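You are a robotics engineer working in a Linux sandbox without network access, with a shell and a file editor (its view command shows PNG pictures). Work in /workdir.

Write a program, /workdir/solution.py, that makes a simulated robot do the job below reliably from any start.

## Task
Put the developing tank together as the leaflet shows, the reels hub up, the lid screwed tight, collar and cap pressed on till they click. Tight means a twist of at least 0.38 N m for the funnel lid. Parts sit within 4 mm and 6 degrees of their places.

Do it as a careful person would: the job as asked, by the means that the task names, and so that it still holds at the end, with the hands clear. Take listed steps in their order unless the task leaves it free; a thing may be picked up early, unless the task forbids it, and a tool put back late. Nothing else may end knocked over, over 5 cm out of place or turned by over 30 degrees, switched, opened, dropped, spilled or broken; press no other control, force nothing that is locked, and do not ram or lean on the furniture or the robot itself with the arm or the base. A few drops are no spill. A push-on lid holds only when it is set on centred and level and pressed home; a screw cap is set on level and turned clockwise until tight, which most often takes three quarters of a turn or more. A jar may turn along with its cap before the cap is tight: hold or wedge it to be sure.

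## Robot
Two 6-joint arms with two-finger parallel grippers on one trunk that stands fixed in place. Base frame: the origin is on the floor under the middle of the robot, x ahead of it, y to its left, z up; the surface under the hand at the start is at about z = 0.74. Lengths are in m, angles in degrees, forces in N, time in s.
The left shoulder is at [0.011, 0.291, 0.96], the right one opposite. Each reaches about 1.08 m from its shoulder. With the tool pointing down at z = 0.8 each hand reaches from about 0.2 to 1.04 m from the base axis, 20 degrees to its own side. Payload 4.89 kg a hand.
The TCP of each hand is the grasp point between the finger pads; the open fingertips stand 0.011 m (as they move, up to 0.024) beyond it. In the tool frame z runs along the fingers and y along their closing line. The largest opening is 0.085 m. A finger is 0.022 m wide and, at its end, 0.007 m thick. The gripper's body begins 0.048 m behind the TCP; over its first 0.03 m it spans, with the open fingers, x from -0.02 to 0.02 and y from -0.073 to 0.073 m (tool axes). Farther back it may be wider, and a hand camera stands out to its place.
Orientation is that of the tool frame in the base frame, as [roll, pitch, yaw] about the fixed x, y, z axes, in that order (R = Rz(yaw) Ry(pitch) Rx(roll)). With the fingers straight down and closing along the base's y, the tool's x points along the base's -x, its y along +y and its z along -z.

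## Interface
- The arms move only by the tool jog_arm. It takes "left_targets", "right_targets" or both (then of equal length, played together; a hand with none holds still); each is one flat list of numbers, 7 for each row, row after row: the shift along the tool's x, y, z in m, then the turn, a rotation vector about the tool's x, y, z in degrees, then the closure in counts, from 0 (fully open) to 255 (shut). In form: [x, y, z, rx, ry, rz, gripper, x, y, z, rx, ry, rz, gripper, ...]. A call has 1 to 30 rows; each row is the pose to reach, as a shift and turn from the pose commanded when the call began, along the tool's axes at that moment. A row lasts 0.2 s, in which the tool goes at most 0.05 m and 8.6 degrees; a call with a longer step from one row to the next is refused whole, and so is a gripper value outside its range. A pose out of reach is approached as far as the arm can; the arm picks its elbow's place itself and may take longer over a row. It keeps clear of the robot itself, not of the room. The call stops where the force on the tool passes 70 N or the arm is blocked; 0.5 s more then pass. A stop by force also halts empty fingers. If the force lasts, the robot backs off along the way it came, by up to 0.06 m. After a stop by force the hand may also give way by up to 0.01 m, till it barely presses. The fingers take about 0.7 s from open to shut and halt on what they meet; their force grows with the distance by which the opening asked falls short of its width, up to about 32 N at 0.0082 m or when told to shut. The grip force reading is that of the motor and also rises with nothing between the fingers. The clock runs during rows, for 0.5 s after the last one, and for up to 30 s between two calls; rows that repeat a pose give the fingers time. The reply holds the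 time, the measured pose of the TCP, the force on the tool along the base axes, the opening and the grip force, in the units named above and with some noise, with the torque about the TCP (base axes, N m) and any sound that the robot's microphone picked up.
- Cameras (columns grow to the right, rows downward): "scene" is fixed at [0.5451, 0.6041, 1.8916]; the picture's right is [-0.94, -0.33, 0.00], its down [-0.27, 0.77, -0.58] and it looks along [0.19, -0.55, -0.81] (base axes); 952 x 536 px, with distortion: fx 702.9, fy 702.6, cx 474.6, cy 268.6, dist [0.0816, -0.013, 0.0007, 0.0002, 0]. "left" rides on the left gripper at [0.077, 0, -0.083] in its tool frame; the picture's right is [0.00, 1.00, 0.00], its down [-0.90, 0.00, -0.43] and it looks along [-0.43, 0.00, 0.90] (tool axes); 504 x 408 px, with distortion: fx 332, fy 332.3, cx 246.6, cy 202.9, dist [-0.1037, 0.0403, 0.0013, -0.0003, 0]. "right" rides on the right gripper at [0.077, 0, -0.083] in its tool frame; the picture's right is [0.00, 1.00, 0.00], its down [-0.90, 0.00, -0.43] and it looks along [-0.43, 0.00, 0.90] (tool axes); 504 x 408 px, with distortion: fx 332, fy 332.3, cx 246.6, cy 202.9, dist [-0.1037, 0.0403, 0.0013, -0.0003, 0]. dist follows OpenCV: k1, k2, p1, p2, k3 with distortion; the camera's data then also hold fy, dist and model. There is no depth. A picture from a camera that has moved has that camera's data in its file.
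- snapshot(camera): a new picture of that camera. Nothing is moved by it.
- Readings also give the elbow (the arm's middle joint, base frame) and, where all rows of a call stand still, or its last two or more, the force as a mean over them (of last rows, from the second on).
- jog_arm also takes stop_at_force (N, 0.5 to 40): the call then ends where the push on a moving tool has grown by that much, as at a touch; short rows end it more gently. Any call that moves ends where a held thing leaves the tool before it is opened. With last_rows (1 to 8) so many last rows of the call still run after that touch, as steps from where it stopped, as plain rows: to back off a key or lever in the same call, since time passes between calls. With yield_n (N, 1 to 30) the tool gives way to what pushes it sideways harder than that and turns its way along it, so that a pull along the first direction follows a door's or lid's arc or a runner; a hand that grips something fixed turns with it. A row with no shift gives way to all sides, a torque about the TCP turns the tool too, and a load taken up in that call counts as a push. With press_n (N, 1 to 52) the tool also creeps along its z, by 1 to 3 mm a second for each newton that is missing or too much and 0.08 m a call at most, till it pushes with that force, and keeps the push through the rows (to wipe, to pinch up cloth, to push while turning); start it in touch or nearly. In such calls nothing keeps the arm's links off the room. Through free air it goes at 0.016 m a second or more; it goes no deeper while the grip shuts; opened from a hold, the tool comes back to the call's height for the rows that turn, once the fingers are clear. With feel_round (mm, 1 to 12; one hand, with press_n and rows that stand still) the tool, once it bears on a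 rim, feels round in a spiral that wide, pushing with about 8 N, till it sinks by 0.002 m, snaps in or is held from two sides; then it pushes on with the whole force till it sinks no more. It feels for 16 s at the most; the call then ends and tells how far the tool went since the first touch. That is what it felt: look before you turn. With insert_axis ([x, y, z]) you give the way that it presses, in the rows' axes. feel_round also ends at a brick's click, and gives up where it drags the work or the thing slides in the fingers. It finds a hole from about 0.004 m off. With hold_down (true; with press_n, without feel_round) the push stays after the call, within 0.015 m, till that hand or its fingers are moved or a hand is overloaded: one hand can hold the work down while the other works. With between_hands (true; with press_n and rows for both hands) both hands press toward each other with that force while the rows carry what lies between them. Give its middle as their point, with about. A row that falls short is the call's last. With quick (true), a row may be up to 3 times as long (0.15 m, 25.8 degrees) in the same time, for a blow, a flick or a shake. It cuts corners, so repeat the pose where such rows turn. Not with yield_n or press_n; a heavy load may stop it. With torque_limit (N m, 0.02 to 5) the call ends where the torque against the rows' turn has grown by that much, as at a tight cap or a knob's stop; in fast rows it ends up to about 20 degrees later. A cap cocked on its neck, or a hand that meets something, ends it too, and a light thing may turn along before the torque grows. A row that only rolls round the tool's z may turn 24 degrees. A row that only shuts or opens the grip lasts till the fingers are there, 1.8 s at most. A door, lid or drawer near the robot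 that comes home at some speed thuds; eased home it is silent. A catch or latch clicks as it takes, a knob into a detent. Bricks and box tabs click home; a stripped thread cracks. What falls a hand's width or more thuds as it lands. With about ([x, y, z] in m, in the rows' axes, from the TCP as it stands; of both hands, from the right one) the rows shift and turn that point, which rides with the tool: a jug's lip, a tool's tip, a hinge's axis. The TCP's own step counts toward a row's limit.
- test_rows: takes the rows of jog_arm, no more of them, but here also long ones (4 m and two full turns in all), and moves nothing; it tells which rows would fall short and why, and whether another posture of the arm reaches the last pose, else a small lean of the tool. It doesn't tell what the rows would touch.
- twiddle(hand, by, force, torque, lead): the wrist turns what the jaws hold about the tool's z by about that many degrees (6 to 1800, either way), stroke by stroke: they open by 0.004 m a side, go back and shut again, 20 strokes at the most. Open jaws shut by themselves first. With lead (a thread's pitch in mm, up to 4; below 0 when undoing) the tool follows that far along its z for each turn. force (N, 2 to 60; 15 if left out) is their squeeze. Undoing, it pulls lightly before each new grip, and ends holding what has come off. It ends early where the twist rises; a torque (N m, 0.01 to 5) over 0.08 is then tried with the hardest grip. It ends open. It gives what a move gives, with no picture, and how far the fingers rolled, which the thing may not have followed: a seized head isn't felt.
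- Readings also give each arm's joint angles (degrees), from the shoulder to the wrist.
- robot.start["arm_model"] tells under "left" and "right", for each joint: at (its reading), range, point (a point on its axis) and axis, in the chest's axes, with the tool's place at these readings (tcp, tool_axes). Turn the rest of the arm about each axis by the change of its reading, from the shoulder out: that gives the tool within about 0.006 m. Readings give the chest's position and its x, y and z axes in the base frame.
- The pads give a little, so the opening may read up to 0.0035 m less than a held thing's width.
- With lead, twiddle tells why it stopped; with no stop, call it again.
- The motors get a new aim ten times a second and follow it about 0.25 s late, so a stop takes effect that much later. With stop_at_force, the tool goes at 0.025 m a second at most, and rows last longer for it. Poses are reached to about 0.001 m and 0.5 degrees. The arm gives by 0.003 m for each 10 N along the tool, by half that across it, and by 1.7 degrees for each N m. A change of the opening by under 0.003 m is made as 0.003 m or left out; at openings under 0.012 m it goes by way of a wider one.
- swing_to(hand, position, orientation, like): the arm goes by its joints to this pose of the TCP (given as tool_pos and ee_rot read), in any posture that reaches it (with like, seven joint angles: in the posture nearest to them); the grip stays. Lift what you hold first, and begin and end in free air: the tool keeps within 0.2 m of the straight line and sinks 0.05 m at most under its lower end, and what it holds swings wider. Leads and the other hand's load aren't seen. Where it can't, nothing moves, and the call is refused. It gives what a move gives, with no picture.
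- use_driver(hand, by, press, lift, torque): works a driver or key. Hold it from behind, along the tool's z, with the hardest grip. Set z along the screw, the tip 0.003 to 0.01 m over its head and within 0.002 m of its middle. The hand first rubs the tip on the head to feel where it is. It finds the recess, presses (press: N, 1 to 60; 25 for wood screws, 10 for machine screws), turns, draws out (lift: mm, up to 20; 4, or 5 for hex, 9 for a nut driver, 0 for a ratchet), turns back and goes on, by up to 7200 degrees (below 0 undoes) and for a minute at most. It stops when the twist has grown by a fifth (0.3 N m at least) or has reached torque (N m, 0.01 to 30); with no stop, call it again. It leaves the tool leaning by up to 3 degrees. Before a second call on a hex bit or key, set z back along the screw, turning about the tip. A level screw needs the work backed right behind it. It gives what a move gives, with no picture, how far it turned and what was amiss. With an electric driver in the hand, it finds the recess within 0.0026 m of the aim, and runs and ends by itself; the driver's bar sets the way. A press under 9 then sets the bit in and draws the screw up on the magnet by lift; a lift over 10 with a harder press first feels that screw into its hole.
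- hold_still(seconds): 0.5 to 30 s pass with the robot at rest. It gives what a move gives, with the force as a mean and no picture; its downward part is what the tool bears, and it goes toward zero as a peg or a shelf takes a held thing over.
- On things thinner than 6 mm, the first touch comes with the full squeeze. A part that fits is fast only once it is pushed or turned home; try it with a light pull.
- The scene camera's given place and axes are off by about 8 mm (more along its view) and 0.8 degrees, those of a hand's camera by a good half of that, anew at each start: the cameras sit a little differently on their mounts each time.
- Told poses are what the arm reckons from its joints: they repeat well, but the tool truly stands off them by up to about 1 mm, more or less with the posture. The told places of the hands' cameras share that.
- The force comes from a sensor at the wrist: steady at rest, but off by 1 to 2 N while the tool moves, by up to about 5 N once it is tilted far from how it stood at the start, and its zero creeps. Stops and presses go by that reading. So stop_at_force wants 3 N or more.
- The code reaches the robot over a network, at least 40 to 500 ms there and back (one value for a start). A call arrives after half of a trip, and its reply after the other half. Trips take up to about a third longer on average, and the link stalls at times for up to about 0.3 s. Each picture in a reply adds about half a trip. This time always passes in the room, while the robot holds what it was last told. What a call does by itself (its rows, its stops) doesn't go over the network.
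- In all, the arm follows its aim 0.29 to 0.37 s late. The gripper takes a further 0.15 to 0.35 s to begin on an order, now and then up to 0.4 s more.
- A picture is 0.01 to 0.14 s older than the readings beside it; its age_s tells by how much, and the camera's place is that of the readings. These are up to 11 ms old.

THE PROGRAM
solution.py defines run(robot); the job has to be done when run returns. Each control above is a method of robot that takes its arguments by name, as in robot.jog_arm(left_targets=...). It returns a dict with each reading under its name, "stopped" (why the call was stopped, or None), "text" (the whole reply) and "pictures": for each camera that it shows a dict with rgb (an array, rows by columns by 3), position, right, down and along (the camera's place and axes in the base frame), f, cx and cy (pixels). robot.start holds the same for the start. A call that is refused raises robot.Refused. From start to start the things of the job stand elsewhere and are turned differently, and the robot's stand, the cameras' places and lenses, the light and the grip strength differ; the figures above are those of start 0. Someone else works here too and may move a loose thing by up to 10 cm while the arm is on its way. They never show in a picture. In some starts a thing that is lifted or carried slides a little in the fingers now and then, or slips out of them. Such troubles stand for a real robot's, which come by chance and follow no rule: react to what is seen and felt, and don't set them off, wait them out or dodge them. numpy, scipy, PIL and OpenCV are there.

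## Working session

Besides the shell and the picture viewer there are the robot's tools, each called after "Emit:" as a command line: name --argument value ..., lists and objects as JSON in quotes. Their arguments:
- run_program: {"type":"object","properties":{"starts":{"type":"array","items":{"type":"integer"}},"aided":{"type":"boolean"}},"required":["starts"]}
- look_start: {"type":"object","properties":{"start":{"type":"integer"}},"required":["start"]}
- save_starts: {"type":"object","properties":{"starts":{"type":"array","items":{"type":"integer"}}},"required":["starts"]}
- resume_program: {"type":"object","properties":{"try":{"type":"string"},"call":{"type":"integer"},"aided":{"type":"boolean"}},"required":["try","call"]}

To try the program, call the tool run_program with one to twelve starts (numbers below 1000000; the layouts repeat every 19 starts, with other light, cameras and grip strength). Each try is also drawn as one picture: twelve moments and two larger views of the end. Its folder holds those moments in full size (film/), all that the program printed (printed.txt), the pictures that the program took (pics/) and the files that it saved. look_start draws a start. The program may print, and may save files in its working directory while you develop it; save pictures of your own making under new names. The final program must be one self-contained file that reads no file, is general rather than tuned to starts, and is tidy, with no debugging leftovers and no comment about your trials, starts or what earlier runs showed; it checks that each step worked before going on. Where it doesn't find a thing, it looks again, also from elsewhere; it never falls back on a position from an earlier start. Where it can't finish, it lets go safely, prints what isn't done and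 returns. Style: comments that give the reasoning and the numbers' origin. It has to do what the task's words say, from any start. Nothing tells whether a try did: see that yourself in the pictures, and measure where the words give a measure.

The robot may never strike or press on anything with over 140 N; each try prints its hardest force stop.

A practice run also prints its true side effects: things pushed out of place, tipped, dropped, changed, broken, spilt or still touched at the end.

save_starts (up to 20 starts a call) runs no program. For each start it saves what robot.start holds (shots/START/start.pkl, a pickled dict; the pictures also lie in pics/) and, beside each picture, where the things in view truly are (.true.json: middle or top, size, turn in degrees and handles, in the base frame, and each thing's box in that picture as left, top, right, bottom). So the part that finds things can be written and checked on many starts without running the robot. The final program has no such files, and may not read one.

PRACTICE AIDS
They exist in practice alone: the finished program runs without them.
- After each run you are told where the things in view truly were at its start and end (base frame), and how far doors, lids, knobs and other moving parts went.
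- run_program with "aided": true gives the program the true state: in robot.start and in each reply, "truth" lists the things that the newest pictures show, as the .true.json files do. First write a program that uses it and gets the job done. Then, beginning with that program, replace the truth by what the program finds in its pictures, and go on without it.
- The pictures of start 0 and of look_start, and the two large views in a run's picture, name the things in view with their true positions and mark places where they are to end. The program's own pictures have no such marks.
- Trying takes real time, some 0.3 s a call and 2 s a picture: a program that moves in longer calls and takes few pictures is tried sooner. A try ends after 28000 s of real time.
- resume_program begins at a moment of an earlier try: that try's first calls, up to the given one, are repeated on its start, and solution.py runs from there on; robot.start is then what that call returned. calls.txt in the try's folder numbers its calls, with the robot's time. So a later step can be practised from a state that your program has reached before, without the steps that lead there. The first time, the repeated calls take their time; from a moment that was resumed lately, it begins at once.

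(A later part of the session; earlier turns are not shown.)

```bash
cd /workdir && cat dev/p2_see.py dev/p2b_find.py
```

```text
# ------------------------------------------------------------------------------ the parts

class Shape:
    """A part as a stack of tubes (outer radius, inner radius, foot, top) on one axis.
    colour names the picture channel in which it stands out from the table; rings are further
    round edges (radius, height, channel, +1 if the channel is higher inside, -1 if outside,
    0 for a thin line).  discs (radius, height) are level faces that are filled with the colour.
    lying is for a part that can topple: the height of its foot's middle then, and its axis's slope."""

    def __init__(self, tubes, colour, discs, rings=(), outline=None, fins=(), lying=None):
        self.tubes = np.array(tubes, float)
        self.colour, self.rings = colour, rings
        self.outline = self.tubes if outline is None else np.array(outline, float)
        self.radius, self.height = self.tubes[:, 0].max(), self.tubes[:, 3].max()
        self.discs, self.lying = discs, lying
        self.bulk = [(outer, top + 0.002) for outer, _, _, top in tubes] + list(fins)
        self.girth = max(radius for radius, _ in self.bulk)


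# The sizes are those of the edges as the cameras see them, so below any chamfer.  The tank's
# glossy wall mirrors the table near its foot, where its outline is therefore left out.
SHAPES = {
    "tank": Shape([(0.0519, 0.049, 0, 0.1433), (0.0519, 0, 0, 0.004)], "dark", [(0.052, 0.143), (0.052, 0.03)],
                  outline=[(0.0519, 0, 0.06, 0.1433)], fins=[(0.077, 0.125)]),
    "column": Shape([(0.0278, 0, 0.001, 0.004), (0.0123, 0, 0, 0.131)], "dark", [(0.028, 0.003), (0.012, 0.1)],
                    [(0.0085, 0.134, "deep", 1)], lying=(0.0278, -0.117)),
    "reel": Shape([(0.046, 0.013, 0, 0.003), (0.042, 0.013, 0, 0.04), (0.046, 0.013, 0.038, 0.0414),
                   (0.017, 0.013, 0, 0.053)], "slits", [(0.044, 0.0415)],
                  [(0.013, 0.053, "deep", 1)] + [(r, 0.0415, "deep", 0) for r in (0.023, 0.029, 0.035, 0.041)],
                  outline=[]),
    "collar": Shape([(0.0187, 0.0133, 0, 0.0124)], "yellow", [(0.019, 0.008)]),
    "lid": Shape([(0.0563, 0, 0, 0.0145), (0.024, 0.0203, 0, 0.0437)], "red", [(0.056, 0.01)],
                 [(0.0203, 0.044, "dark", 1)]),
    "rod": Shape([(0.0054, 0, 0.001, 0.045), (0.0096, 0, 0.045, 0.0645)], "grey", [(0.0096, 0.063)],
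                 lying=(0.0054, 0.09)),
    "cap": Shape([(0.028, 0, 0, 0.0127)], "dark", [(0.028, 0.008)]),
}


class Part:
    """Where a part is believed to be: the middle of its foot, and its axis."""

    def __init__(self, kind, p, axis=UP):
        self.kind, self.shape = kind, SHAPES[kind]
        self.p, self.axis = np.array(p, float), np.array(axis, float)

    def moved(self, p, R):
        """A copy, turned by R and then shifted by p."""
        return Part(self.kind, p + R @ self.p, R @ self.axis)

    def upright(self):
        return self.axis[2] > 0.9

    def columns(self):
        """Upright cylinders (x, y, radius, top) that enclose the part."""
        if self.upright():
            return [(*self.p[:2], radius, self.p[2] + top) for radius, top in self.shape.bulk]
        return [(x, y, radius, z + radius) for radius, top in self.shape.bulk
                for x, y, z in self.p + np.outer(np.arange(0, top, 0.008), self.axis)]

    def frame(self):
        x = unit(np.cross([0.0, 1.0, 0.0] if abs(self.axis[1]) < 0.9 else UP, self.axis))
        return np.column_stack([x, np.cross(self.axis, x), self.axis])

    def blocks(self, points, eye, first=1e-4, shrink=0.0003):
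        """Which sight lines from the points to the eye pass through this part.  With first
        below 0 the lines go on behind the points."""
        F = self.frame()
        a, d = (points - self.p) @ F, (eye - points) @ F
        dz = np.where(np.abs(d[:, 2]) < 1e-9, 1e-9, d[:, 2])
        nearest = -(a[:, :2] * d[:, :2]).sum(1) / np.maximum((d[:, :2] ** 2).sum(1), 1e-12)
        hit = np.zeros(len(points), bool)
        for outer, inner, foot, top in self.shape.tubes:
            t = np.sort([(foot + shrink - a[:, 2]) / dz, (top - shrink - a[:, 2]) / dz], axis=0)
            t0, t1 = np.maximum(t[0], first), np.minimum(t[1], 1.0)
            r0, r1, least = (np.linalg.norm(a[:, :2] + d[:, :2] * s[:, None], axis=1)
                             for s in (t0, t1, np.clip(nearest, t0, t1)))
            hit |= (t0 < t1) & (least < outer - shrink) & (np.maximum(r0, r1) > inner + shrink * (inner > 0))
        return hit


# ---------------------------------------------------------------------------- the pictures

def finger_boxes(opening):
    """Boxes (half width in x, from y, to y, from z, to z) round one finger's pad, its carrier and
    its links, in the tool's axes."""
    y, tip = opening / 2, tip_length(opening)
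    return [(0.011, y, y + 0.0075, tip - 0.038, tip),
            (0.007, y, y + 0.014, tip - 0.045, tip - 0.008),
            (0.014, y - 0.002, y + 0.02, tip - 0.075, tip - 0.040),
            (0.014, y + 0.004, y + 0.04, tip - 0.085, tip - 0.048)]


class View:
    """A hand camera's picture.  mount is that camera's correction (turn, shift in its own axes),
    shared by all its views and refined in place."""

    def __init__(self, picture, arm):
        self.mount, self.opening, self.tool_p, self.tool_R = arm.mount, arm.opening, arm.p, arm.R
        self.told_p, self.told_R = arm.p + arm.R @ arm.camera_at, arm.R @ arm.camera_axes
        self.focal = np.array([picture["f"], picture.get("fy", picture["f"])])
        self.middle = np.array([picture["cx"], picture["cy"]])
        self.dist = np.array(picture.get("dist", np.zeros(5)), float)
        rgb = cv2.GaussianBlur(picture["rgb"].astype(np.float32), (0, 0), 0.7)
        self.size = np.array(rgb.shape[1::-1])
        # The table is the brightest large thing in every view: it serves as the white card.
        grey = rgb.mean(2)
        rgb /= np.median(rgb[grey >= np.percentile(grey, 75)], axis=0)
        self.rgb, grey = rgb, rgb.mean(2)
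        red, green, blue = np.moveaxis(rgb, 2, 0)
        # Each channel is scaled so that a clear edge in it is a step of about 1 or more.
        self.channels = {"dark": -grey / 0.25, "deep": -np.log(grey + 0.05) / 0.26,
                         "red": (red - green) / 0.2, "yellow": (green - blue) / 0.2,
                         "grey": (blue - 2 * red) / 0.15}
        slits = cv2.morphologyEx(grey, cv2.MORPH_BLACKHAT, np.ones((5, 5), np.uint8))
        # How surely a pixel has each part's colour, from 0 to 1.
        light = grey + 0.05
        tints = {"dark": (0.5 - rgb.max(2)) / 0.2, "red": ((red - green) / light - 0.4) / 0.3,
                 "yellow": ((green - blue) / light - 0.35) / 0.2,
                 "grey": np.minimum.reduce([((blue - red) / light - 0.01) / 0.04, (0.85 - grey) / 0.1, (grey - 0.2) / 0.1]),
                 "slits": (cv2.GaussianBlur(slits, (0, 0), 2.0) - 0.008) / 0.02}
        self.tints = {name: np.clip(tint, 0, 1) for name, tint in tints.items()}
        # Bare table is light, plain and without colour; shadows dim it to about 0.6.
        colour = np.ptp(rgb, axis=2) / light
        self.bare = ((grey > 0.55) & (colour < 0.12) & (self.tints["slits"] < 0.5)).astype(np.float32)
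        self.taken = ((grey < 0.4) | (colour > 0.2)).astype(np.float32)
        self.free = self.unmasked()

    def camera(self, mount=None):
        mount = self.mount if mount is None else mount
        return self.told_p + self.told_R @ mount[3:], self.told_R @ turn(mount[:3])

    def project(self, points, mount=None):
        eye, R = self.camera(mount)
        c = (points - eye) @ R
        x, y = np.moveaxis(c[..., :2] / np.maximum(c[..., 2:], 1e-3), -1, 0)
        k1, k2, p1, p2, k3 = self.dist
        rr = np.minimum(x * x + y * y, 2.0)
        k = 1 + rr * (k1 + rr * (k2 + rr * k3))
        return self.middle + self.focal * np.stack([x * k + 2 * p1 * x * y + p2 * (rr + 2 * x * x),
                                                    y * k + 2 * p2 * x * y + p1 * (rr + 2 * y * y)], -1)

    def shows(self, part):
        uv = self.project(part.p + part.axis * part.shape.height / 2)
        return bool((uv > -20).all() and (uv < self.size + 20).all())

    def paint(self, mask, points, value):
        hull = cv2.convexHull(np.clip(self.project(points), -3000, 3000).astype(np.int32))
        cv2.fillConvexPoly(mask, hull, value)

    def unmasked(self):
        """1 where the hand's own fingers don't stand in the picture.  The margin allows for the
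        camera's mount: 20 pixels before it is calibrated, 5 after."""
        mask = np.ones(self.size[::-1], np.uint8)
        for half, y0, y1, z0, z1 in finger_boxes(self.opening):
            for side in (1, -1):
                box = np.array([(x, side * y, z) for x in (-half, half) for y in (y0, y1) for z in (z0, z1)])
                self.paint(mask, self.tool_p + box @ self.tool_R.T, 0)
        margin = 5 if self.mount.any() else 20
        return cv2.erode(mask, cv2.getStructuringElement(cv2.MORPH_ELLIPSE, (2 * margin + 1,) * 2)).astype(np.float32)

    def uncovered(self, parts):
        """Like free, but also without these parts."""
        mask, ring = self.free.copy(), np.linspace(0, 2 * np.pi, 24, endpoint=False)
        for part in parts:
            for radius, top in part.shape.bulk:
                local = [((radius + 0.004) * np.cos(a), (radius + 0.004) * np.sin(a), z) for a in ring for z in (0, top)]
                self.paint(mask, part.p + np.array(local) @ part.frame().T, 0)
        return mask


def sample(image, uv):
    """Values of an image at any array of pixel places; 0 outside it."""
    flat = uv.reshape(-1, uv.shape[-2], 2).astype(np.float32)
    return cv2.remap(image, flat, None, cv2.INTER_LINEAR).reshape(uv.shape[:-1])


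class Edges:
    """The points of a part's outline and rings that a view can show, with their pixels and the
    outward normals in the picture."""

    def __init__(self, part, view, others=(), count=72, rings=None, outline=True):
        eye, F, shape = view.camera()[0], part.frame(), part.shape
        angle = (np.arange(count) + 0.5) * 2 * np.pi / count
        out = np.column_stack([np.cos(angle), np.sin(angle), np.zeros(count)])
        along = np.cross(UP, out)
        rows = []       # points, tangents, outward, channel, sign, whether an outline
        for outer, inner, foot, top in shape.outline if outline else ():
            for z in (foot, top):
                rows.append((outer * out + z * UP, along, out, shape.colour, 1, True))
                if inner:
                    rows.append((inner * out + z * UP, along, out, shape.colour, -1, True))
            e = (eye - part.p) @ F
            if np.hypot(e[0], e[1]) > outer:
                lean = np.hypot(e[0], e[1]) / np.linalg.norm(e)
                n = int(np.clip(count * lean * (top - foot) / (2 * np.pi * shape.radius), 1, count / 2))
                for a in np.arctan2(e[1], e[0]) + np.array([1, -1]) * np.arccos(outer / np.hypot(e[0], e[1])):
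                    side = np.tile([np.cos(a), np.sin(a), 0.0], (n, 1))
                    heights = foot + (top - foot) * (np.arange(n) + 0.5) / n
                    rows.append((outer * side + np.outer(heights, UP), np.tile(UP, (n, 1)), side, shape.colour, 1, True))
        for radius, z, channel, sign in shape.rings if rings is None else rings:
            rows.append((radius * out + z * UP, along, out, channel, sign, False))
        local, tangent, outward = (np.concatenate([r[i] for r in rows]) for i in range(3))
        channel, sign, rim = (np.concatenate([[r[i]] * len(r[0]) for r in rows]) for i in range(3, 6))
        points = part.p + local @ F.T
        keep = ~part.blocks(points, eye)
        keep &= ~(rim & part.blocks(points, eye, first=-2.0))
        self.total = max(keep.sum(), 1)
        for other in others:
            keep &= ~other.blocks(points, eye)
        points = points[keep]
        self.local, self.channel, self.sign = local[keep], channel[keep], sign[keep]
        self.uv = view.project(points)
        t = unit(view.project(points + 1e-4 * tangent[keep] @ F.T) - self.uv)
        normal = np.column_stack([t[:, 1], -t[:, 0]])
        away = view.project(points + 1e-4 * outward[keep] @ F.T) - self.uv
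        self.normal = normal * np.where((normal * away).sum(1) < 0, -1, 1)[:, None]
        self.per_metre = view.focal[0] / np.linalg.norm(eye - part.p - part.axis * shape.height / 2)

    def response(self, view, uv, width):
        """How clearly each edge shows at the pixels uv (..., points, 2), judged from the picture
        width pixels to either side, and whether the picture shows these places at all."""
        value = np.zeros(uv.shape[:-1], np.float32)
        for name in np.unique(self.channel):
            image = view.channels[name]
            edge, line = (self.channel == name) & (self.sign != 0), (self.channel == name) & (self.sign == 0)
            if edge.any():
                at, step = uv[..., edge, :], width * self.normal[edge]
                value[..., edge] = self.sign[edge] * (sample(image, at - step) - sample(image, at + step))
            if line.any():
                # The reels' slits are 1.5 mm wide.
                at, step = uv[..., line, :], max(1.5, 0.0018 * self.per_metre) * self.normal[line]
                value[..., line] = 2 * sample(image, at) - sample(image, at - step) - sample(image, at + step)
        inside = ((uv >= width + 2) & (uv < view.size - width - 3)).all(-1)
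        return value, inside & (sample(view.free, uv) > 0.99)


class Sighting:
    """A part's edges as found in one view.  The model is first slid over the picture by up to
    `slide` pixels; then each point takes the best edge within `window` grains along its normal.
    A grain is a pixel, or from close by the 0.6 mm to which the shapes are true."""

    def __init__(self, part, view, others=(), slide=0, window=3.0, **features):
        self.part, self.view = part, view
        edges = Edges(part, view, others, **features)
        uv, self.grain = edges.uv, max(1.0, 0.0006 * edges.per_metre)
        self.shown = self.share = 0.0
        self.local, self.uv, self.normal = np.zeros((0, 3)), np.zeros((0, 2)), np.zeros((0, 2))
        if len(uv) < 8:
            return
        if slide:
            pace = max(1.0, slide / 20)
            shifts = np.mgrid[-slide:slide + 0.1:pace, -slide:slide + 0.1:pace].reshape(2, -1).T
            value, valid = edges.response(view, uv + shifts[:, None], max(1.5, pace, self.grain))
            uv = uv + shifts[np.argmax((np.tanh(value) * valid).sum(1))]
        steps = self.grain * np.arange(-window - 0.5, window + 0.6, 0.5)
        value, valid = edges.response(view, uv + steps[:, None, None] * edges.normal, self.grain)
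        valid = valid.all(0)
        best, each = np.argmax(value[1:-1], axis=0) + 1, np.arange(len(uv))
        before, peak, after = value[best - 1, each], value[best, each], value[best + 1, each]
        found = valid & (peak > 0.3) & (peak >= before) & (peak >= after)
        offset = steps[best] + 0.25 * self.grain * (before - after) / np.minimum(before - 2 * peak + after, -1e-6)
        self.local, self.normal = edges.local[found], edges.normal[found]
        self.uv = (uv + offset[:, None] * edges.normal)[found]
        self.shown = valid.sum() / edges.total
        self.share = found.sum() / max(valid.sum(), 1)

    def misses(self, part=None, mount=None):
        """Grains by which the found edges lie off the model."""
        part = part or self.part
        off = self.view.project(part.p + self.local @ part.frame().T, mount) - self.uv
        return (off * self.normal).sum(1) / self.grain

    def quality(self):
        """The share of the visible edges that were found within a grain of the model."""
        return self.share * np.mean(np.abs(self.misses()) < 1.0) if len(self.uv) else 0.0


# ----------------------------------------------------------------------- fitting and finding

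LEVEL = np.eye(3)[:2]
PITCH = 0.004
GRID = np.stack(np.meshgrid(np.arange(0.56, 1.22, PITCH), np.arange(-0.66, 0.66, PITCH), indexing="ij"), -1)


def grid_at(z):
    return np.dstack([GRID, np.full(GRID.shape[:2], z)])


def adjust(part, sightings, shifts=LEVEL, turns=()):
    """Shift the part along these directions, and turn it about these axes through its top, till
    the model meets the edges found.  Edges over half a grain off count less and less."""
    if sum(len(s.uv) for s in sightings) < 8:
        return
    top, axis, n = part.p + part.shape.height * part.axis, part.axis, len(shifts)

    def misses(x):
        part.axis = turn(x[n:] @ np.array(turns) * 20) @ axis if len(turns) else axis
        part.p = top + x[:n] @ np.array(shifts) - part.shape.height * part.axis
        return np.concatenate([s.misses(part) for s in sightings] + [x / 0.01])

    misses(least_squares(misses, np.zeros(n + len(turns)), loss="cauchy", f_scale=0.5, x_scale=1e-3).x)


def sight(part, view, others=(), within=0.004, shifts=LEVEL, turns=(), **features):
    """Fit a copy of the part to one view, from up to `within` metres off.  One that lies on the
    table may point another way, too."""
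    trial = Part(part.kind, part.p, part.axis)
    turns = [UP] if shifts is LEVEL and not part.upright() else turns
    pixels = within * view.focal[0] / np.linalg.norm(view.camera()[0] - part.p - part.shape.height * part.axis)
    for slide, window in ((pixels, 3.0), (0, 2.0)):
        seen = Sighting(trial, view, others, slide, window, **features)
        adjust(trial, [seen], shifts, turns)
    return seen


def confirm(part, views, others, within):
    """The sightings that bear out a part at about this place, and their weight less that of the
    views which should show it and don't.  A true part has some 70 % of its edges in place, the
    best chance match about 35 %.  A camera not yet calibrated may be off in height, too."""
    seen = [sight(part, v, others, within, LEVEL if v.mount.any() else np.eye(3)) for v in views if v.shows(part)]
    good = [s for s in seen if s.shown > 0.25 and s.quality() > 0.5]
    return good, sum(s.shown * (s.quality() - 0.5) * (1.0 if s in good else 0.3) for s in seen)


def disc(radius):
    reach = int(np.ceil(radius / PITCH))
    cells = np.clip(radius / PITCH + 0.5 - np.hypot(*np.mgrid[-reach:reach + 1, -reach:reach + 1]), 0, 1)
    return cells.astype(np.float32)


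def round_cells(radius):
    return (disc(radius) > 0.5).astype(np.uint8)


def footprints(shape, axis):
    """Level patches (cells round the foot's middle, height) that a part fills when seen from
    above: its discs or, if it lies, its side view."""
    if axis[2] > 0.9:
        return [(np.pad(disc(radius - 0.001), 4), z) for radius, z in shape.discs]
    reach = int((shape.height + 0.02) / PITCH)
    x, y = PITCH * np.mgrid[-reach:reach + 1, -reach:reach + 1]
    along, beside = x * axis[0] + y * axis[1], np.abs(y * axis[0] - x * axis[1])
    cells = np.any([(beside < outer) & (along > foot) & (along < top) for outer, _, foot, top in shape.tubes], axis=0)
    return [(cells.astype(np.float32), shape.lying[0] + shape.lying[1] * shape.height / 2)]


def likely_places(shape, views, slack, foot, axes):
    """Score every place on the table for each of these axes.  Each picture is laid onto the
    heights of the part's footprints, which must be filled with its colour, while a band round them
    is largely free of it.  slack allows for cameras that disagree."""
    laid = []
    for view in views:
        places = [view.project(grid_at(foot + z)) for _, z in footprints(shape, axes[0])]
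        laid.append([(sample(view.tints[shape.colour] * view.free, uv), sample(view.free, uv)) for uv in places])
    scores = []
    for axis in axes:
        patches = [(inner, cv2.dilate(inner, round_cells(0.014)) - cv2.dilate(inner, round_cells(0.004)))
                   for inner, _ in footprints(shape, axis)]
        total, weight = np.zeros(GRID.shape[:2]), np.full(GRID.shape[:2], 0.5)
        for layers in laid:
            fills, shown = [], []
            for (coloured, free), kernels in zip(layers, patches):
                seen = [cv2.filter2D(free, -1, k / k.sum()) for k in kernels]
                fill, beside = (cv2.filter2D(coloured, -1, k / k.sum()) / (share + 0.05) for k, share in zip(kernels, seen))
                fills.append(fill - 0.7 * beside)
                shown.append(seen[0])
            seen = np.clip(2 * np.min(shown, axis=0) - 0.7, 0, 1)
            total += cv2.dilate(np.clip(np.min(fills, axis=0), 0, 1) * seen, round_cells(slack))
            weight += seen
        scores.append(cv2.GaussianBlur(total / weight, (0, 0), 1.0))
    return np.array(scores)


def find(kind, views, others, slack=0.002, foot=TABLE, lying=False):
    """The part of this kind that the views bear out best, with its sightings, or None.  The other
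    parts' places are left out."""
    shape, axes, lift = SHAPES[kind], [UP], 0.0
    if lying:
        lift, slope = shape.lying
        axes = [unit(np.array([np.cos(a), np.sin(a), slope])) for a in np.radians(np.arange(0, 360, 5))]
    score = likely_places(shape, views, slack, foot, axes)
    for x, y, radius, _ in [column for other in others for column in other.columns()[:1]] if foot == TABLE else ():
        score[:, np.linalg.norm(GRID - (x, y), axis=2) < 0.8 * (radius + shape.radius * (not lying))] = 0
    best, least, floor = None, 0.1, max(0.08, 0.4 * score.max())
    for _ in range(4):
        if score.max() < floor:
            break
        way, *index = np.unravel_index(score.argmax(), score.shape)
        place = GRID[tuple(index)]
        score[:, np.linalg.norm(GRID - place, axis=2) < 0.01 + shape.radius / 2] = 0
        part = Part(kind, [*place, foot + lift], axes[way])
        good, weight = confirm(part, views, others, 2 * slack + 0.005)
        if good and weight > least:
            part.p[:2] = np.median([s.part.p[:2] for s in good], axis=0)
            adjust(part, good, turns=[UP] if lying else ())
            best, least = (part, good), weight
    return best


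def calibrate(found, mounts):
    """Solve for the cameras' mounts and the parts' places together (found: parts with their
    sightings).  The mounts are known to about 0.6 degrees and 5 mm."""
    def misses(x):
        for mount, value in zip(mounts, x.reshape(-1)[:6 * len(mounts)].reshape(-1, 6)):
            mount[:] = value
        for (part, _), place in zip(found, x[6 * len(mounts):].reshape(-1, 2)):
            part.p[:2] = place
        prior = [mount / np.repeat([0.01, 0.005], 3) for mount in mounts]
        return np.concatenate([s.misses(part) for part, seen in found for s in seen] + prior)

    start = np.concatenate(list(mounts) + [part.p[:2] for part, _ in found])
    misses(least_squares(misses, start, loss="soft_l1", f_scale=0.5, x_scale=1e-3, max_nfev=20).x)
```

```bash
cd /workdir && cat dev/p3_plan.py dev/p4_bench.py
```

```text
# -------------------------------------------------------------------------------- planning

class Grip:
    """How a part is held: the width that the fingers then read, the height of their tips over the
    part's foot, the opening to come with, and how far beside the part's axis they close.  On a
    part that lies, the tips' height counts from the point `along` its axis."""

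    def __init__(self, width, tip, opening, aside=0.0, along=0.0):
        self.width, self.tip, self.opening, self.aside, self.along = width, tip, opening, aside, along

    def pose(self, part, yaw, pitch):
        """A leaning finger (22 mm wide) keeps its low corner at the tips' height, near the axis."""
        R, lean = tool_axes(yaw, pitch), abs(np.sin(np.radians(pitch)))
        corner = part.p + self.along * part.axis + self.tip * UP
        tips = corner + UP * (0.011 - 0.008 * lean) * lean - 0.008 * lean * np.sign(pitch) * R[:, 0]
        return pose(tips - tip_length(self.width) * R[:, 2] + self.aside * R[:, 1], yaw, pitch)

    def hover(self, part, yaw, pitch):
        """The pose to look from and to come from: the tips 35 mm short of the part's top."""
        return self.pose(part, yaw, pitch) - np.r_[self.depth(part) * tool_axes(yaw, pitch)[:, 2], 0, 0]

    def depth(self, part):
        return (part.shape.height if part.upright() else 0.01) - self.tip + 0.035


GRIPS = {
    "tank": Grip(0.005, 0.120, 0.03, aside=0.0504),     # by its wall
    "column": Grip(0.025, 0.108, 0.05),
    "reel": Grip(0.034, 0.0435, 0.06),                  # by its hub, just over the flange
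    "collar": Grip(0.0365, 0.002, 0.06),
    "lid": Grip(0.0477, 0.018, 0.075),                  # by its neck
    "rod": Grip(0.019, 0.051, 0.045),                   # by its head
    "cap": Grip(0.056, 0.003, 0.085),
}
# A toppled part is taken near its top, with the fingers 2 mm over the table.
LYING_GRIPS = {"column": Grip(0.025, -0.0118, 0.05, along=0.12), "rod": Grip(0.019, -0.0084, 0.045, along=0.056)}
CLOSED_TANK_GRIP = Grip(0.0477, 0.15, 0.075)            # by the lid's neck

# Balls (x, y, z, radius; tool axes) round the gripper's body, the wrist and the camera.
HAND = np.array([(0, 0, -0.09, 0.042), (0, 0, -0.13, 0.045), (0, 0, -0.18, 0.05), (0, 0, -0.24, 0.065),
                 (0.08, 0, -0.097, 0.033), (0.05, 0, -0.13, 0.03)])
CLUTTER_TOP = TABLE + 0.033     # what isn't a part is taken to be as high as the rod's holder


def finger_balls(opening):
    y, tip = opening / 2, tip_length(opening)
    return np.array([(0, side * out, z, radius) for side in (1, -1) for out, z, radius in
                     ((y + 0.002, tip - 0.01, 0.012), (y + 0.005, tip - 0.03, 0.013),
                      (y + 0.012, tip - 0.055, 0.02), (0.035 + y / 3, -0.063, 0.025))])


def gap_to_columns(balls, columns):
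    """The least gap between balls (x, y, z, radius) and upright cylinders (x, y, radius, top)."""
    if not len(columns):
        return 1.0
    flat = np.linalg.norm(balls[:, None, :2] - columns[:, :2], axis=2) - columns[:, 2]
    return (np.hypot(np.maximum(flat, 0), np.maximum(balls[:, 2:3] - columns[:, 3], 0)) - balls[:, 3:]).min()


def columns_of(parts):
    return np.array([column for part in parts for column in part.columns()]).reshape(-1, 4)


def hanging(load, q):
    """How far a load's lowest point lies under the TCP at a pose."""
    there = load.moved(np.zeros(3), tool_axes(q[3], q[4]))
    return load.shape.radius * np.linalg.norm(there.axis[:2]) - there.p[2]


def cell(xy):
    return tuple(np.clip(np.round((xy - GRID[0, 0]) / PITCH).astype(int), 0, np.array(GRID.shape[:2]) - 1).T)


def distance_to(mask):
    return PITCH * cv2.distanceTransform((~mask).astype(np.uint8), cv2.DIST_L2, 5)


class Room:
    """The obstacles as they are known now.  target is the part to be gripped or set down: only
    the fingers may come near it."""

    def __init__(self, parts, ground, target=None):
        self.columns = columns_of([p for p in parts if p is not target])
        self.target = columns_of([target] if target else [])
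        self.clutter, self.ground = distance_to(ground < 0), ground
        # The leaflet leans back behind the parts; nothing of the arm goes farther out than they do.
        self.back = max([1.03] + [p.p[0] + p.shape.radius for p in parts if p is target])

    def gap(self, arm, q, opening, load=None):
        """The least gap between the arm at a pose, with what it holds, and anything else."""
        R = tool_axes(q[3], q[4])
        fingers, hand = (np.c_[q[:3] + b[:, :3] @ R.T, b[:, 3]] for b in (finger_balls(opening), HAND))
        elbow, end, wrist, _ = arm.links(q)[0]
        forearm = [(*(end + share * (elbow - end)), 0.06) for share in (0, 0.2, 0.4, 0.7)]
        body = np.vstack([hand, (*wrist, 0.065), forearm])
        balls = np.vstack([fingers, body])
        over_clutter = np.hypot(self.clutter[cell(balls[:, :2])], np.maximum(balls[:, 2] - CLUTTER_TOP, 0))
        behind = self.back + 0.45 * (balls[:, 2] - TABLE) - balls[:, 0]
        gaps = [gap_to_columns(balls, self.columns), gap_to_columns(body, self.target),
                (np.minimum(over_clutter, behind) - balls[:, 3]).min(), (body[:, 2] - body[:, 3]).min() - TABLE]
        if load:
            foot = np.r_[q[:2] + (R @ load.p)[:2], q[2] - hanging(load, q), 0]
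            gaps.append(gap_to_columns(foot[None], self.columns + [0, 0, load.shape.girth, 0]))
        return min(gaps)

    def grasps(self, arm, part, grip, pitches):
        """The ways (cost, yaw, pitch) in which an arm can grip or set down a part, best first:
        little lean, then up to 25 mm of room."""
        heading = np.degrees(np.arctan2(part.axis[1], part.axis[0]))
        ways = []
        for pitch in pitches:
            for yaw in np.arange(-210, 211, 15) if part.upright() else heading + np.arange(-360, 361, 180):
                poses = grip.pose(part, yaw, pitch), grip.hover(part, yaw, pitch)
                if all(arm.reaches(q) for q in (*poses, poses[0] + [0, 0, 0.03, 0, 0])):
                    gap = min(self.gap(arm, q, grip.opening) for q in poses)
                    if gap > 0.003:
                        ways.append((abs(pitch) / 50 - 30 * min(gap, 0.025) + abs(yaw) / 2000, yaw, pitch))
        return sorted(ways)

    def route(self, arm, goal):
        """A path that goes up, across and down, as low as leaves 15 mm of room on the way across.
        Where a pose is out of reach, it is drawn in towards the arm's base."""
        start = arm.plan
        opening = max(arm.opening, FULL_OPEN * (1 - arm.closure / 255))
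        # Across, the tips or the load stay over the low parts (66 mm), wherever these may be.
        below = max(hanging(arm.load, q) for q in (start, goal)) if arm.load else 0.03
        far = np.linalg.norm(goal[:2] - start[:2]) > 0.02 or np.abs(goal[3:] - start[3:]).max() > 5
        lowest = max(start[2], goal[2], TABLE + 0.08 + below if far else 0)
        for height in np.arange(lowest, 1.2, 0.015):
            corners = [start, pose((*start[:2], height), *start[3:]), pose((*goal[:2], height), *goal[3:]), goal]
            legs = [[self.within_reach(arm, q) for q in between(a, b, 0.02, 3.7)] for a, b in zip(corners, corners[1:])]
            gaps = [min([self.gap(arm, q, opening, arm.load) for q in leg], default=1) for leg in legs]
            ends = [min(self.gap(arm, q, opening, arm.load), 0.004) - 0.001 for q in (start, goal)]
            if gaps[0] >= ends[0] and gaps[1] >= (0.015 if far else min(ends)) and gaps[2] >= ends[1]:
                return [q for leg in legs for q in (leg[::-2][::-1])]
        return None

    @staticmethod
    def within_reach(arm, q):
        inward = np.r_[0.003 * unit((arm.base - q[:3]) * [1, 1, 0]), 0, 0]
        while arm.links(q)[1] > 0.992:
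            q = q + inward
        return q

    def spots(self, part):
        """Places on bare table where a part would stand at least 20 mm from anything else, with
        that gap."""
        radius = part.shape.girth
        gap = distance_to(self.ground <= 0) + 0.01
        for x, y, r, _ in self.columns:
            gap = np.minimum(gap, np.linalg.norm(GRID - (x, y), axis=2) - r)
        places, gap = GRID[::3, ::3], gap[::3, ::3] - radius
        good = (gap > 0.02) & (places[..., 0] + radius < 1.0)
        return places[good], gap[good]


# ------------------------------------------------------------- looking, moving, picking up

KINDS = ("lid", "reel", "reel", "collar", "tank", "column", "cap", "rod")    # the plainest to see first
# Poses for the left arm, mirrored for the right: straight down over the table's front, and leaning
# out over its back.  Their yaws differ widely, which is what tells a camera's mount.
SURVEY = [(0.68, 0.42, 1.10, 0, 0), (0.92, 0.40, 1.07, 150, -25), (0.88, 0.10, 1.07, 135, -25),
          (0.68, 0.12, 1.10, 0, 0), (0.80, 0.25, 1.00, -90, 0)]
SECOND_LOOK = [(0.70, 0.50, 0.98, -30, 0), (0.95, 0.48, 0.99, 170, -25), (0.95, 0.22, 0.99, 150, -25),
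               (0.90, 0.02, 0.99, 135, -25), (0.72, 0.02, 0.98, 30, 0), (0.72, 0.27, 0.98, 0, 0)]
PARKED = (0.55, 0.55, 1.10, 0, 0)
MIRROR = np.array([1, -1, 1, -1, 1])
TOUCH = 4.0     # N; the wrist's reading is off by up to 2 N while it moves


class Bench:
    """What is known of the table, and how the arms move things about on it."""

    def __init__(self, robot):
        self.robot = robot
        self.arms = [Arm(robot, side) for side in ("left", "right")]
        self.busy = list(self.arms)     # the arms that are not parked
        self.loose = []                 # parts that stand on the table, the tank among them
        self.fitted = []                # parts that are in or on the tank
        self.lifted = None              # the part in a hand, at the place that it was taken from
        self.ground = np.zeros(GRID.shape[:2], int)     # 1 bare, -1 taken by something else, 0 not seen

    @property
    def tank(self):
        return next((p for p in self.loose if p.kind == "tank"), None)

    def besides(self, part=None):
        """The other parts on the table."""
        return [p for p in self.loose + (self.fitted if self.tank else []) if p is not part]

    def room(self, target=None):
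        return Room(self.loose if target is self.tank else self.besides(), self.ground, target)

    def mark(self, part):
        """What a part is seen by: itself, but the tank by its lid once that is on."""
        return next((p for p in self.fitted if p.kind == "lid" and part.kind == "tank"), part)

    def grip_for(self, part):
        if self.mark(part) is not part:
            return CLOSED_TANK_GRIP
        return (GRIPS if part.upright() else LYING_GRIPS)[part.kind]

    def place(self, part, p, axis=UP):
        """Note a part's new place; what is fitted goes along with the tank."""
        for other in self.fitted if part.kind == "tank" else ():
            other.p = other.p + p - part.p
        part.p, part.axis = np.array(p), axis

    def place_by_mark(self, part, seen):
        self.place(part, part.p + seen.p - self.mark(part).p, seen.axis)

    # -- moving

    def park(self, arm):
        if arm in self.busy:
            self.move(arm, np.array(PARKED) * (1 if arm.side == "left" else MIRROR))
            self.busy.remove(arm)

    def travel(self, arm, goal):
        """Bring an arm to a pose; only one arm is over the table at a time."""
        for other in self.arms:
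            if other is not arm:
                self.park(other)
        self.busy = [arm]
        self.move(arm, goal)

    def move(self, arm, goal):
        path = self.room().route(arm, goal)
        if path is None:
            raise Setback("no free way for the arm")
        if not arm.follow(path or [goal]):
            raise Setback("the arm was stopped: " + arm.stopped)

    # -- looking

    def look(self, arm):
        view = View(arm.picture(), arm)
        keep_view(view, arm)
        if arm.load:
            self.watch_load(arm, view)
            view.free = view.uncovered([arm.held()])
        return view

    @staticmethod
    def fit_load(arm, view, slide):
        """The load's sighting, from a start that much lower.  Between flat pads it can sink, and
        turn about their closing line; the rod shows too little of itself to tell the latter."""
        trial = arm.held().moved(-slide * UP, np.eye(3))
        return sight(trial, view, (), 0.001, [UP], [] if trial.kind == "rod" else [arm.R[:, 1]])

    def watch_load(self, arm, view):
        """Follow the load if it has slid in the fingers.  The fit is compared with one made while
        the part still stood on the table, so that the model's own errors drop out."""
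        slides = np.arange(0, 0.021, 0.002)
        fits = [self.fit_load(arm, view, slide) for slide in slides]
        seen = fits[np.argmax([fit.quality() - 5 * slide for fit, slide in zip(fits, slides)])]
        now = arm.own(seen.part)
        note('load', now.kind, arm.opening, (now.p + arm.bias[0] - arm.load.p) * 1e3, 'tilt', np.degrees(now.axis + arm.bias[1] - arm.load.axis)[0].round(1), round(seen.shown, 2), round(seen.quality(), 2), 'was', truth_error(arm.held()))
        if seen.quality() > 0.5:
            arm.load = Part(now.kind, now.p + arm.bias[0], unit(now.axis + arm.bias[1]))
        note('   now', truth_error(arm.held()))

    def note_ground(self, view):
        """Keep what a view shows of the table between the parts.  A place is taken if something
        shows both at its foot and at the clutter's height."""
        shown = view.uncovered(self.besides())
        foot, top = (view.project(grid_at(z)) for z in (TABLE, CLUTTER_TOP - 0.006))
        self.ground[sample(view.bare * shown, foot) > 0.9] = 1
        self.ground[np.minimum(sample(view.taken * shown, foot), sample(view.taken * shown, top)) > 0.9] = -1
        for x, y, radius, _ in columns_of(self.loose):
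            self.ground[np.linalg.norm(GRID - (x, y), axis=2) < radius + 0.004] = 1

    def tour(self, poses):
        views = []
        for arm in self.arms:
            for q in poses:
                self.travel(arm, np.array(q) * (1 if arm.side == "left" else MIRROR))
                views.append(self.look(arm))
        return views

    def survey(self):
        """Find all parts, and calibrate both hand cameras on them."""
        views, mounts, found = [], [arm.mount for arm in self.arms], []
        for poses in (SURVEY, SECOND_LOOK):
            if len(found) < 3:
                views, found = views + self.tour(poses), []
                for kind in KINDS[:5]:
                    found += filter(None, [find(kind, views, [part for part, _ in found], slack=0.008)])
        if len(found) < 3:
            raise GiveUp("the parts can't be found on the table")
        calibrate(found, mounts)
        for view in views:
            view.free = view.unmasked()
        self.loose, missing = [part for part, _ in found], list(KINDS)
        for part in self.loose:
            missing.remove(part.kind)
        for kind in missing:
            self.loose.append(self.search(kind, views, self.loose, [SECOND_LOOK]))
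        calibrate([(p, confirm(p, views, self.besides(p), 0.003)[0]) for p in self.loose], mounts)
        for view in views:
            self.note_ground(view)

    def search(self, kind, views, others, tours, foot=TABLE):
        """Find a part, standing or toppled, in these views.  Failing that, they are replaced by
        those of one tour after the other."""
        for poses in [None, *tours]:
            if poses:
                views[:] = self.tour(poses)
            hit = find(kind, views, others, foot=foot)
            if not hit and SHAPES[kind].lying:
                hit = find(kind, views, others, lying=True)
            if hit:
                return hit[0]
        raise GiveUp("the " + kind + " can't be found")

    def refind(self, arm, part):
        """Look for a part that has left its place: from high over it, then everywhere."""
        mark = self.mark(part)
        others = [p for p in self.besides(part) if part is not self.tank or p in self.loose]
        self.travel(arm, Room.within_reach(arm, pose((*part.p[:2], 1.06), arm.plan[3], np.clip(arm.plan[4], -25, 25))))
        views = [self.look(arm)]
        seen = self.search(mark.kind, views, others, [SURVEY, SECOND_LOOK], TABLE if mark is part else mark.p[2])
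        note('refound', part.kind, (seen.p - mark.p) * 1e3, seen.axis, truth_error(seen))
        self.place_by_mark(part, seen)
        for view in views:
            self.note_ground(view)

    def spot(self, arm, part):
        """Look at a part from close by, correct its place and return the view.  One that is over
        3 mm off may still be on the move, so it takes a second look."""
        for _ in range(3):
            view, mark = self.look(arm), self.mark(part)
            seen = sight(mark, view, self.besides(mark), 0.007)
            note('spot', mark.kind, (seen.part.p - mark.p) * 1e3, round(seen.shown, 2), round(seen.quality(), 2), truth_error(seen.part))
            if seen.shown < 0.2 or seen.quality() < 0.5:
                break
            moved = np.linalg.norm(seen.part.p - mark.p)
            self.place_by_mark(part, seen.part)
            if moved < 0.003:
                self.note_ground(view)
                return view
        self.refind(arm, part)
        raise Setback("the " + part.kind + " wasn't where it had been")

    # -- handling

    def pick(self, arm, part, yaw, pitch):
        """Grip a part that is on the table, measure how it sits in the fingers, and lift it."""
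        grip = self.grip_for(part)
        arm.closure = counts(grip.opening)
        self.travel(arm, grip.hover(part, yaw, pitch))
        self.spot(arm, part)
        path = [grip.hover(part, yaw, pitch), grip.pose(part, yaw, pitch)]
        if not arm.follow(path, stop_at_force=TOUCH + 1) and np.linalg.norm(arm.p - path[1][:3]) > 0.003:
            arm.follow(path[:1])
            raise Setback("the fingers met something on the way to the " + part.kind)
        arm.grip(0)
        # The fingers centre the part along their closing line.
        across = arm.R[:, 1]
        off = across @ (arm.p - part.p - grip.along * part.axis) - grip.aside
        self.place(part, part.p + off * across * [1, 1, 0], part.axis)
        view, mark = self.look(arm), self.mark(part)
        seen = sight(mark, view, self.besides(mark))
        note('gripped', part.kind, arm.opening, (seen.part.p - mark.p) * 1e3, round(seen.shown, 2), round(seen.quality(), 2), truth_error(seen.part))
        if abs(arm.opening - grip.width) > 0.003 or seen.quality() < 0.4:
            arm.grip(grip.opening)
            arm.follow(path[:1])
            raise Setback("the " + part.kind + " wasn't gripped well")
        self.place_by_mark(part, seen.part)
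        self.loose.remove(part)
        self.lifted, arm.load, arm.hold = part, arm.own(part), grip
        fit = arm.own(self.fit_load(arm, view, 0).part)
        arm.bias = arm.load.p - fit.p, arm.load.axis - fit.axis
        note('bias', arm.bias[0] * 1e3, np.degrees(arm.bias[1]))
        arm.rise(0.02)

    @staticmethod
    def carrying(load, foot, yaw):
        """The pose that holds a load upright with its foot at this place."""
        pitch = upright_pitch(load.axis)
        return pose(foot - tool_axes(yaw, pitch) @ load.p, yaw, pitch)

    def lower(self, arm, touches, deepest, enough):
        """Lower the load till its foot is at the deepest height or it meets something; True if it
        is then low enough.  A stop takes 0.25 s, so round the heights where it may touch it goes
        at 10 mm/s."""
        start = z = arm.plan[2] - hanging(arm.load, arm.plan) - TABLE
        path = []
        while z > deepest:
            slow = [touch + 0.006 for touch in touches if touch - 0.004 < z]
            z = max(deepest, z - 0.002 if any(z <= begin + 1e-6 for begin in slow) else max([z - 0.04] + slow))
            path.append(arm.plan + [0, 0, z - start, 0, 0])
        arm.follow(path, stop_at_force=TOUCH)
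        note('lowered', arm.load.kind, round(arm.held().p[2] - TABLE, 4), enough, arm.force)
        if arm.held().p[2] > TABLE + enough:
            self.look(arm)      # it may have slid in the fingers, and so be lower than thought
        return arm.held().p[2] <= TABLE + enough

    def unload(self, arm, height):
        """Take the load off the arm's books, as standing at this height under the hand."""
        part, self.lifted = self.lifted, None
        self.place(part, np.r_[arm.held().p[:2], TABLE + height])
        arm.load = None
        return part

    def set_down(self, arm, place, yaw):
        """Stand the load on the table."""
        over = np.r_[place, TABLE + 0.025]
        self.travel(arm, self.carrying(arm.load, over, yaw))
        self.look(arm)
        arm.follow([self.carrying(arm.load, over, yaw)])
        if not self.lower(arm, [0], -0.004, 0.005):
            self.ground[np.linalg.norm(GRID - place, axis=2) < 0.02] = -1
            arm.rise(0.02)
            raise Setback("something is in the way on the table")
        self.loose.append(self.unload(arm, 0))
        arm.grip(arm.hold.opening)
        arm.back_off(self.grip_for(self.loose[-1]).depth(self.loose[-1]))

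    def berth(self, arm, part, pitch, worth, suits=lambda there, room: True):
        """The best free place that suits (worth rates places) where an arm can set a part down
        at this pitch, and the yaws to do it at; None if there is none."""
        others = [p for p in self.besides(part) if part is not self.tank or p in self.loose]
        places, gaps = Room(others, self.ground).spots(part)
        places = places[np.argsort(-worth(places) - 3 * np.minimum(gaps, 0.04))]
        near = np.linalg.norm(places - arm.base[:2], axis=1) < 0.9 + 0.004 * abs(pitch)
        for place in places[near][:60]:
            there = Part(part.kind, [*place, TABLE])
            room = Room(others + [there], self.ground, there)
            ways = room.grasps(arm, there, self.grip_for(there), [pitch]) if suits(there, room) else []
            if ways:
                return place, ways
        return None

    def relay(self, part, worth, suits):
        """Stand a part at a better place, leaning the hand as little as it takes to reach both.
        A toppled part is turned up on the way, which takes a lean of 45 degrees either side."""
        room, grip = self.room(part), self.grip_for(part)
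        for lean in (0, 10, 20, 30, 40) if part.upright() else (45, 30, 15):
            options = {}
            for arm in self.arms:
                for cost, yaw, pitch in room.grasps(arm, part, grip, {lean, -lean}):
                    down = round(upright_pitch(tool_axes(yaw, pitch).T @ part.axis))
                    if abs(down) < 85:
                        options.setdefault((arm, down), (cost, yaw, pitch))
            for (arm, down), (_, yaw, pitch) in sorted(options.items(), key=lambda option: option[1]):
                berth = self.berth(arm, part, down, worth, suits)
                if berth:
                    note('relay', part.kind, arm.side, yaw, pitch, down, berth[0])
                    self.pick(arm, part, yaw, pitch)
                    self.set_down(arm, berth[0], min(berth[1], key=lambda way: way[0] + abs(way[1] - yaw) / 600)[1])
                    return
        raise GiveUp("the " + part.kind + " is out of reach")

    def put_away(self, arm):
        """Set the load down at a free place nearby."""
        berth = self.berth(arm, self.lifted, upright_pitch(arm.load.axis),
                           lambda places: -np.linalg.norm(places - arm.p[:2], axis=1))
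        if not berth:
            raise GiveUp("there is no room to put the " + arm.load.kind + " down")
        self.set_down(arm, berth[0], min(berth[1], key=lambda way: way[0] + abs(way[1] - arm.plan[3]) / 600)[1])

    def retrieve(self, arm):
        """Find the part that has slipped out of this hand."""
        part = self.unload(arm, 0)
        self.loose.append(part)
        arm.grip(FULL_OPEN)
        self.refind(arm, part)
```

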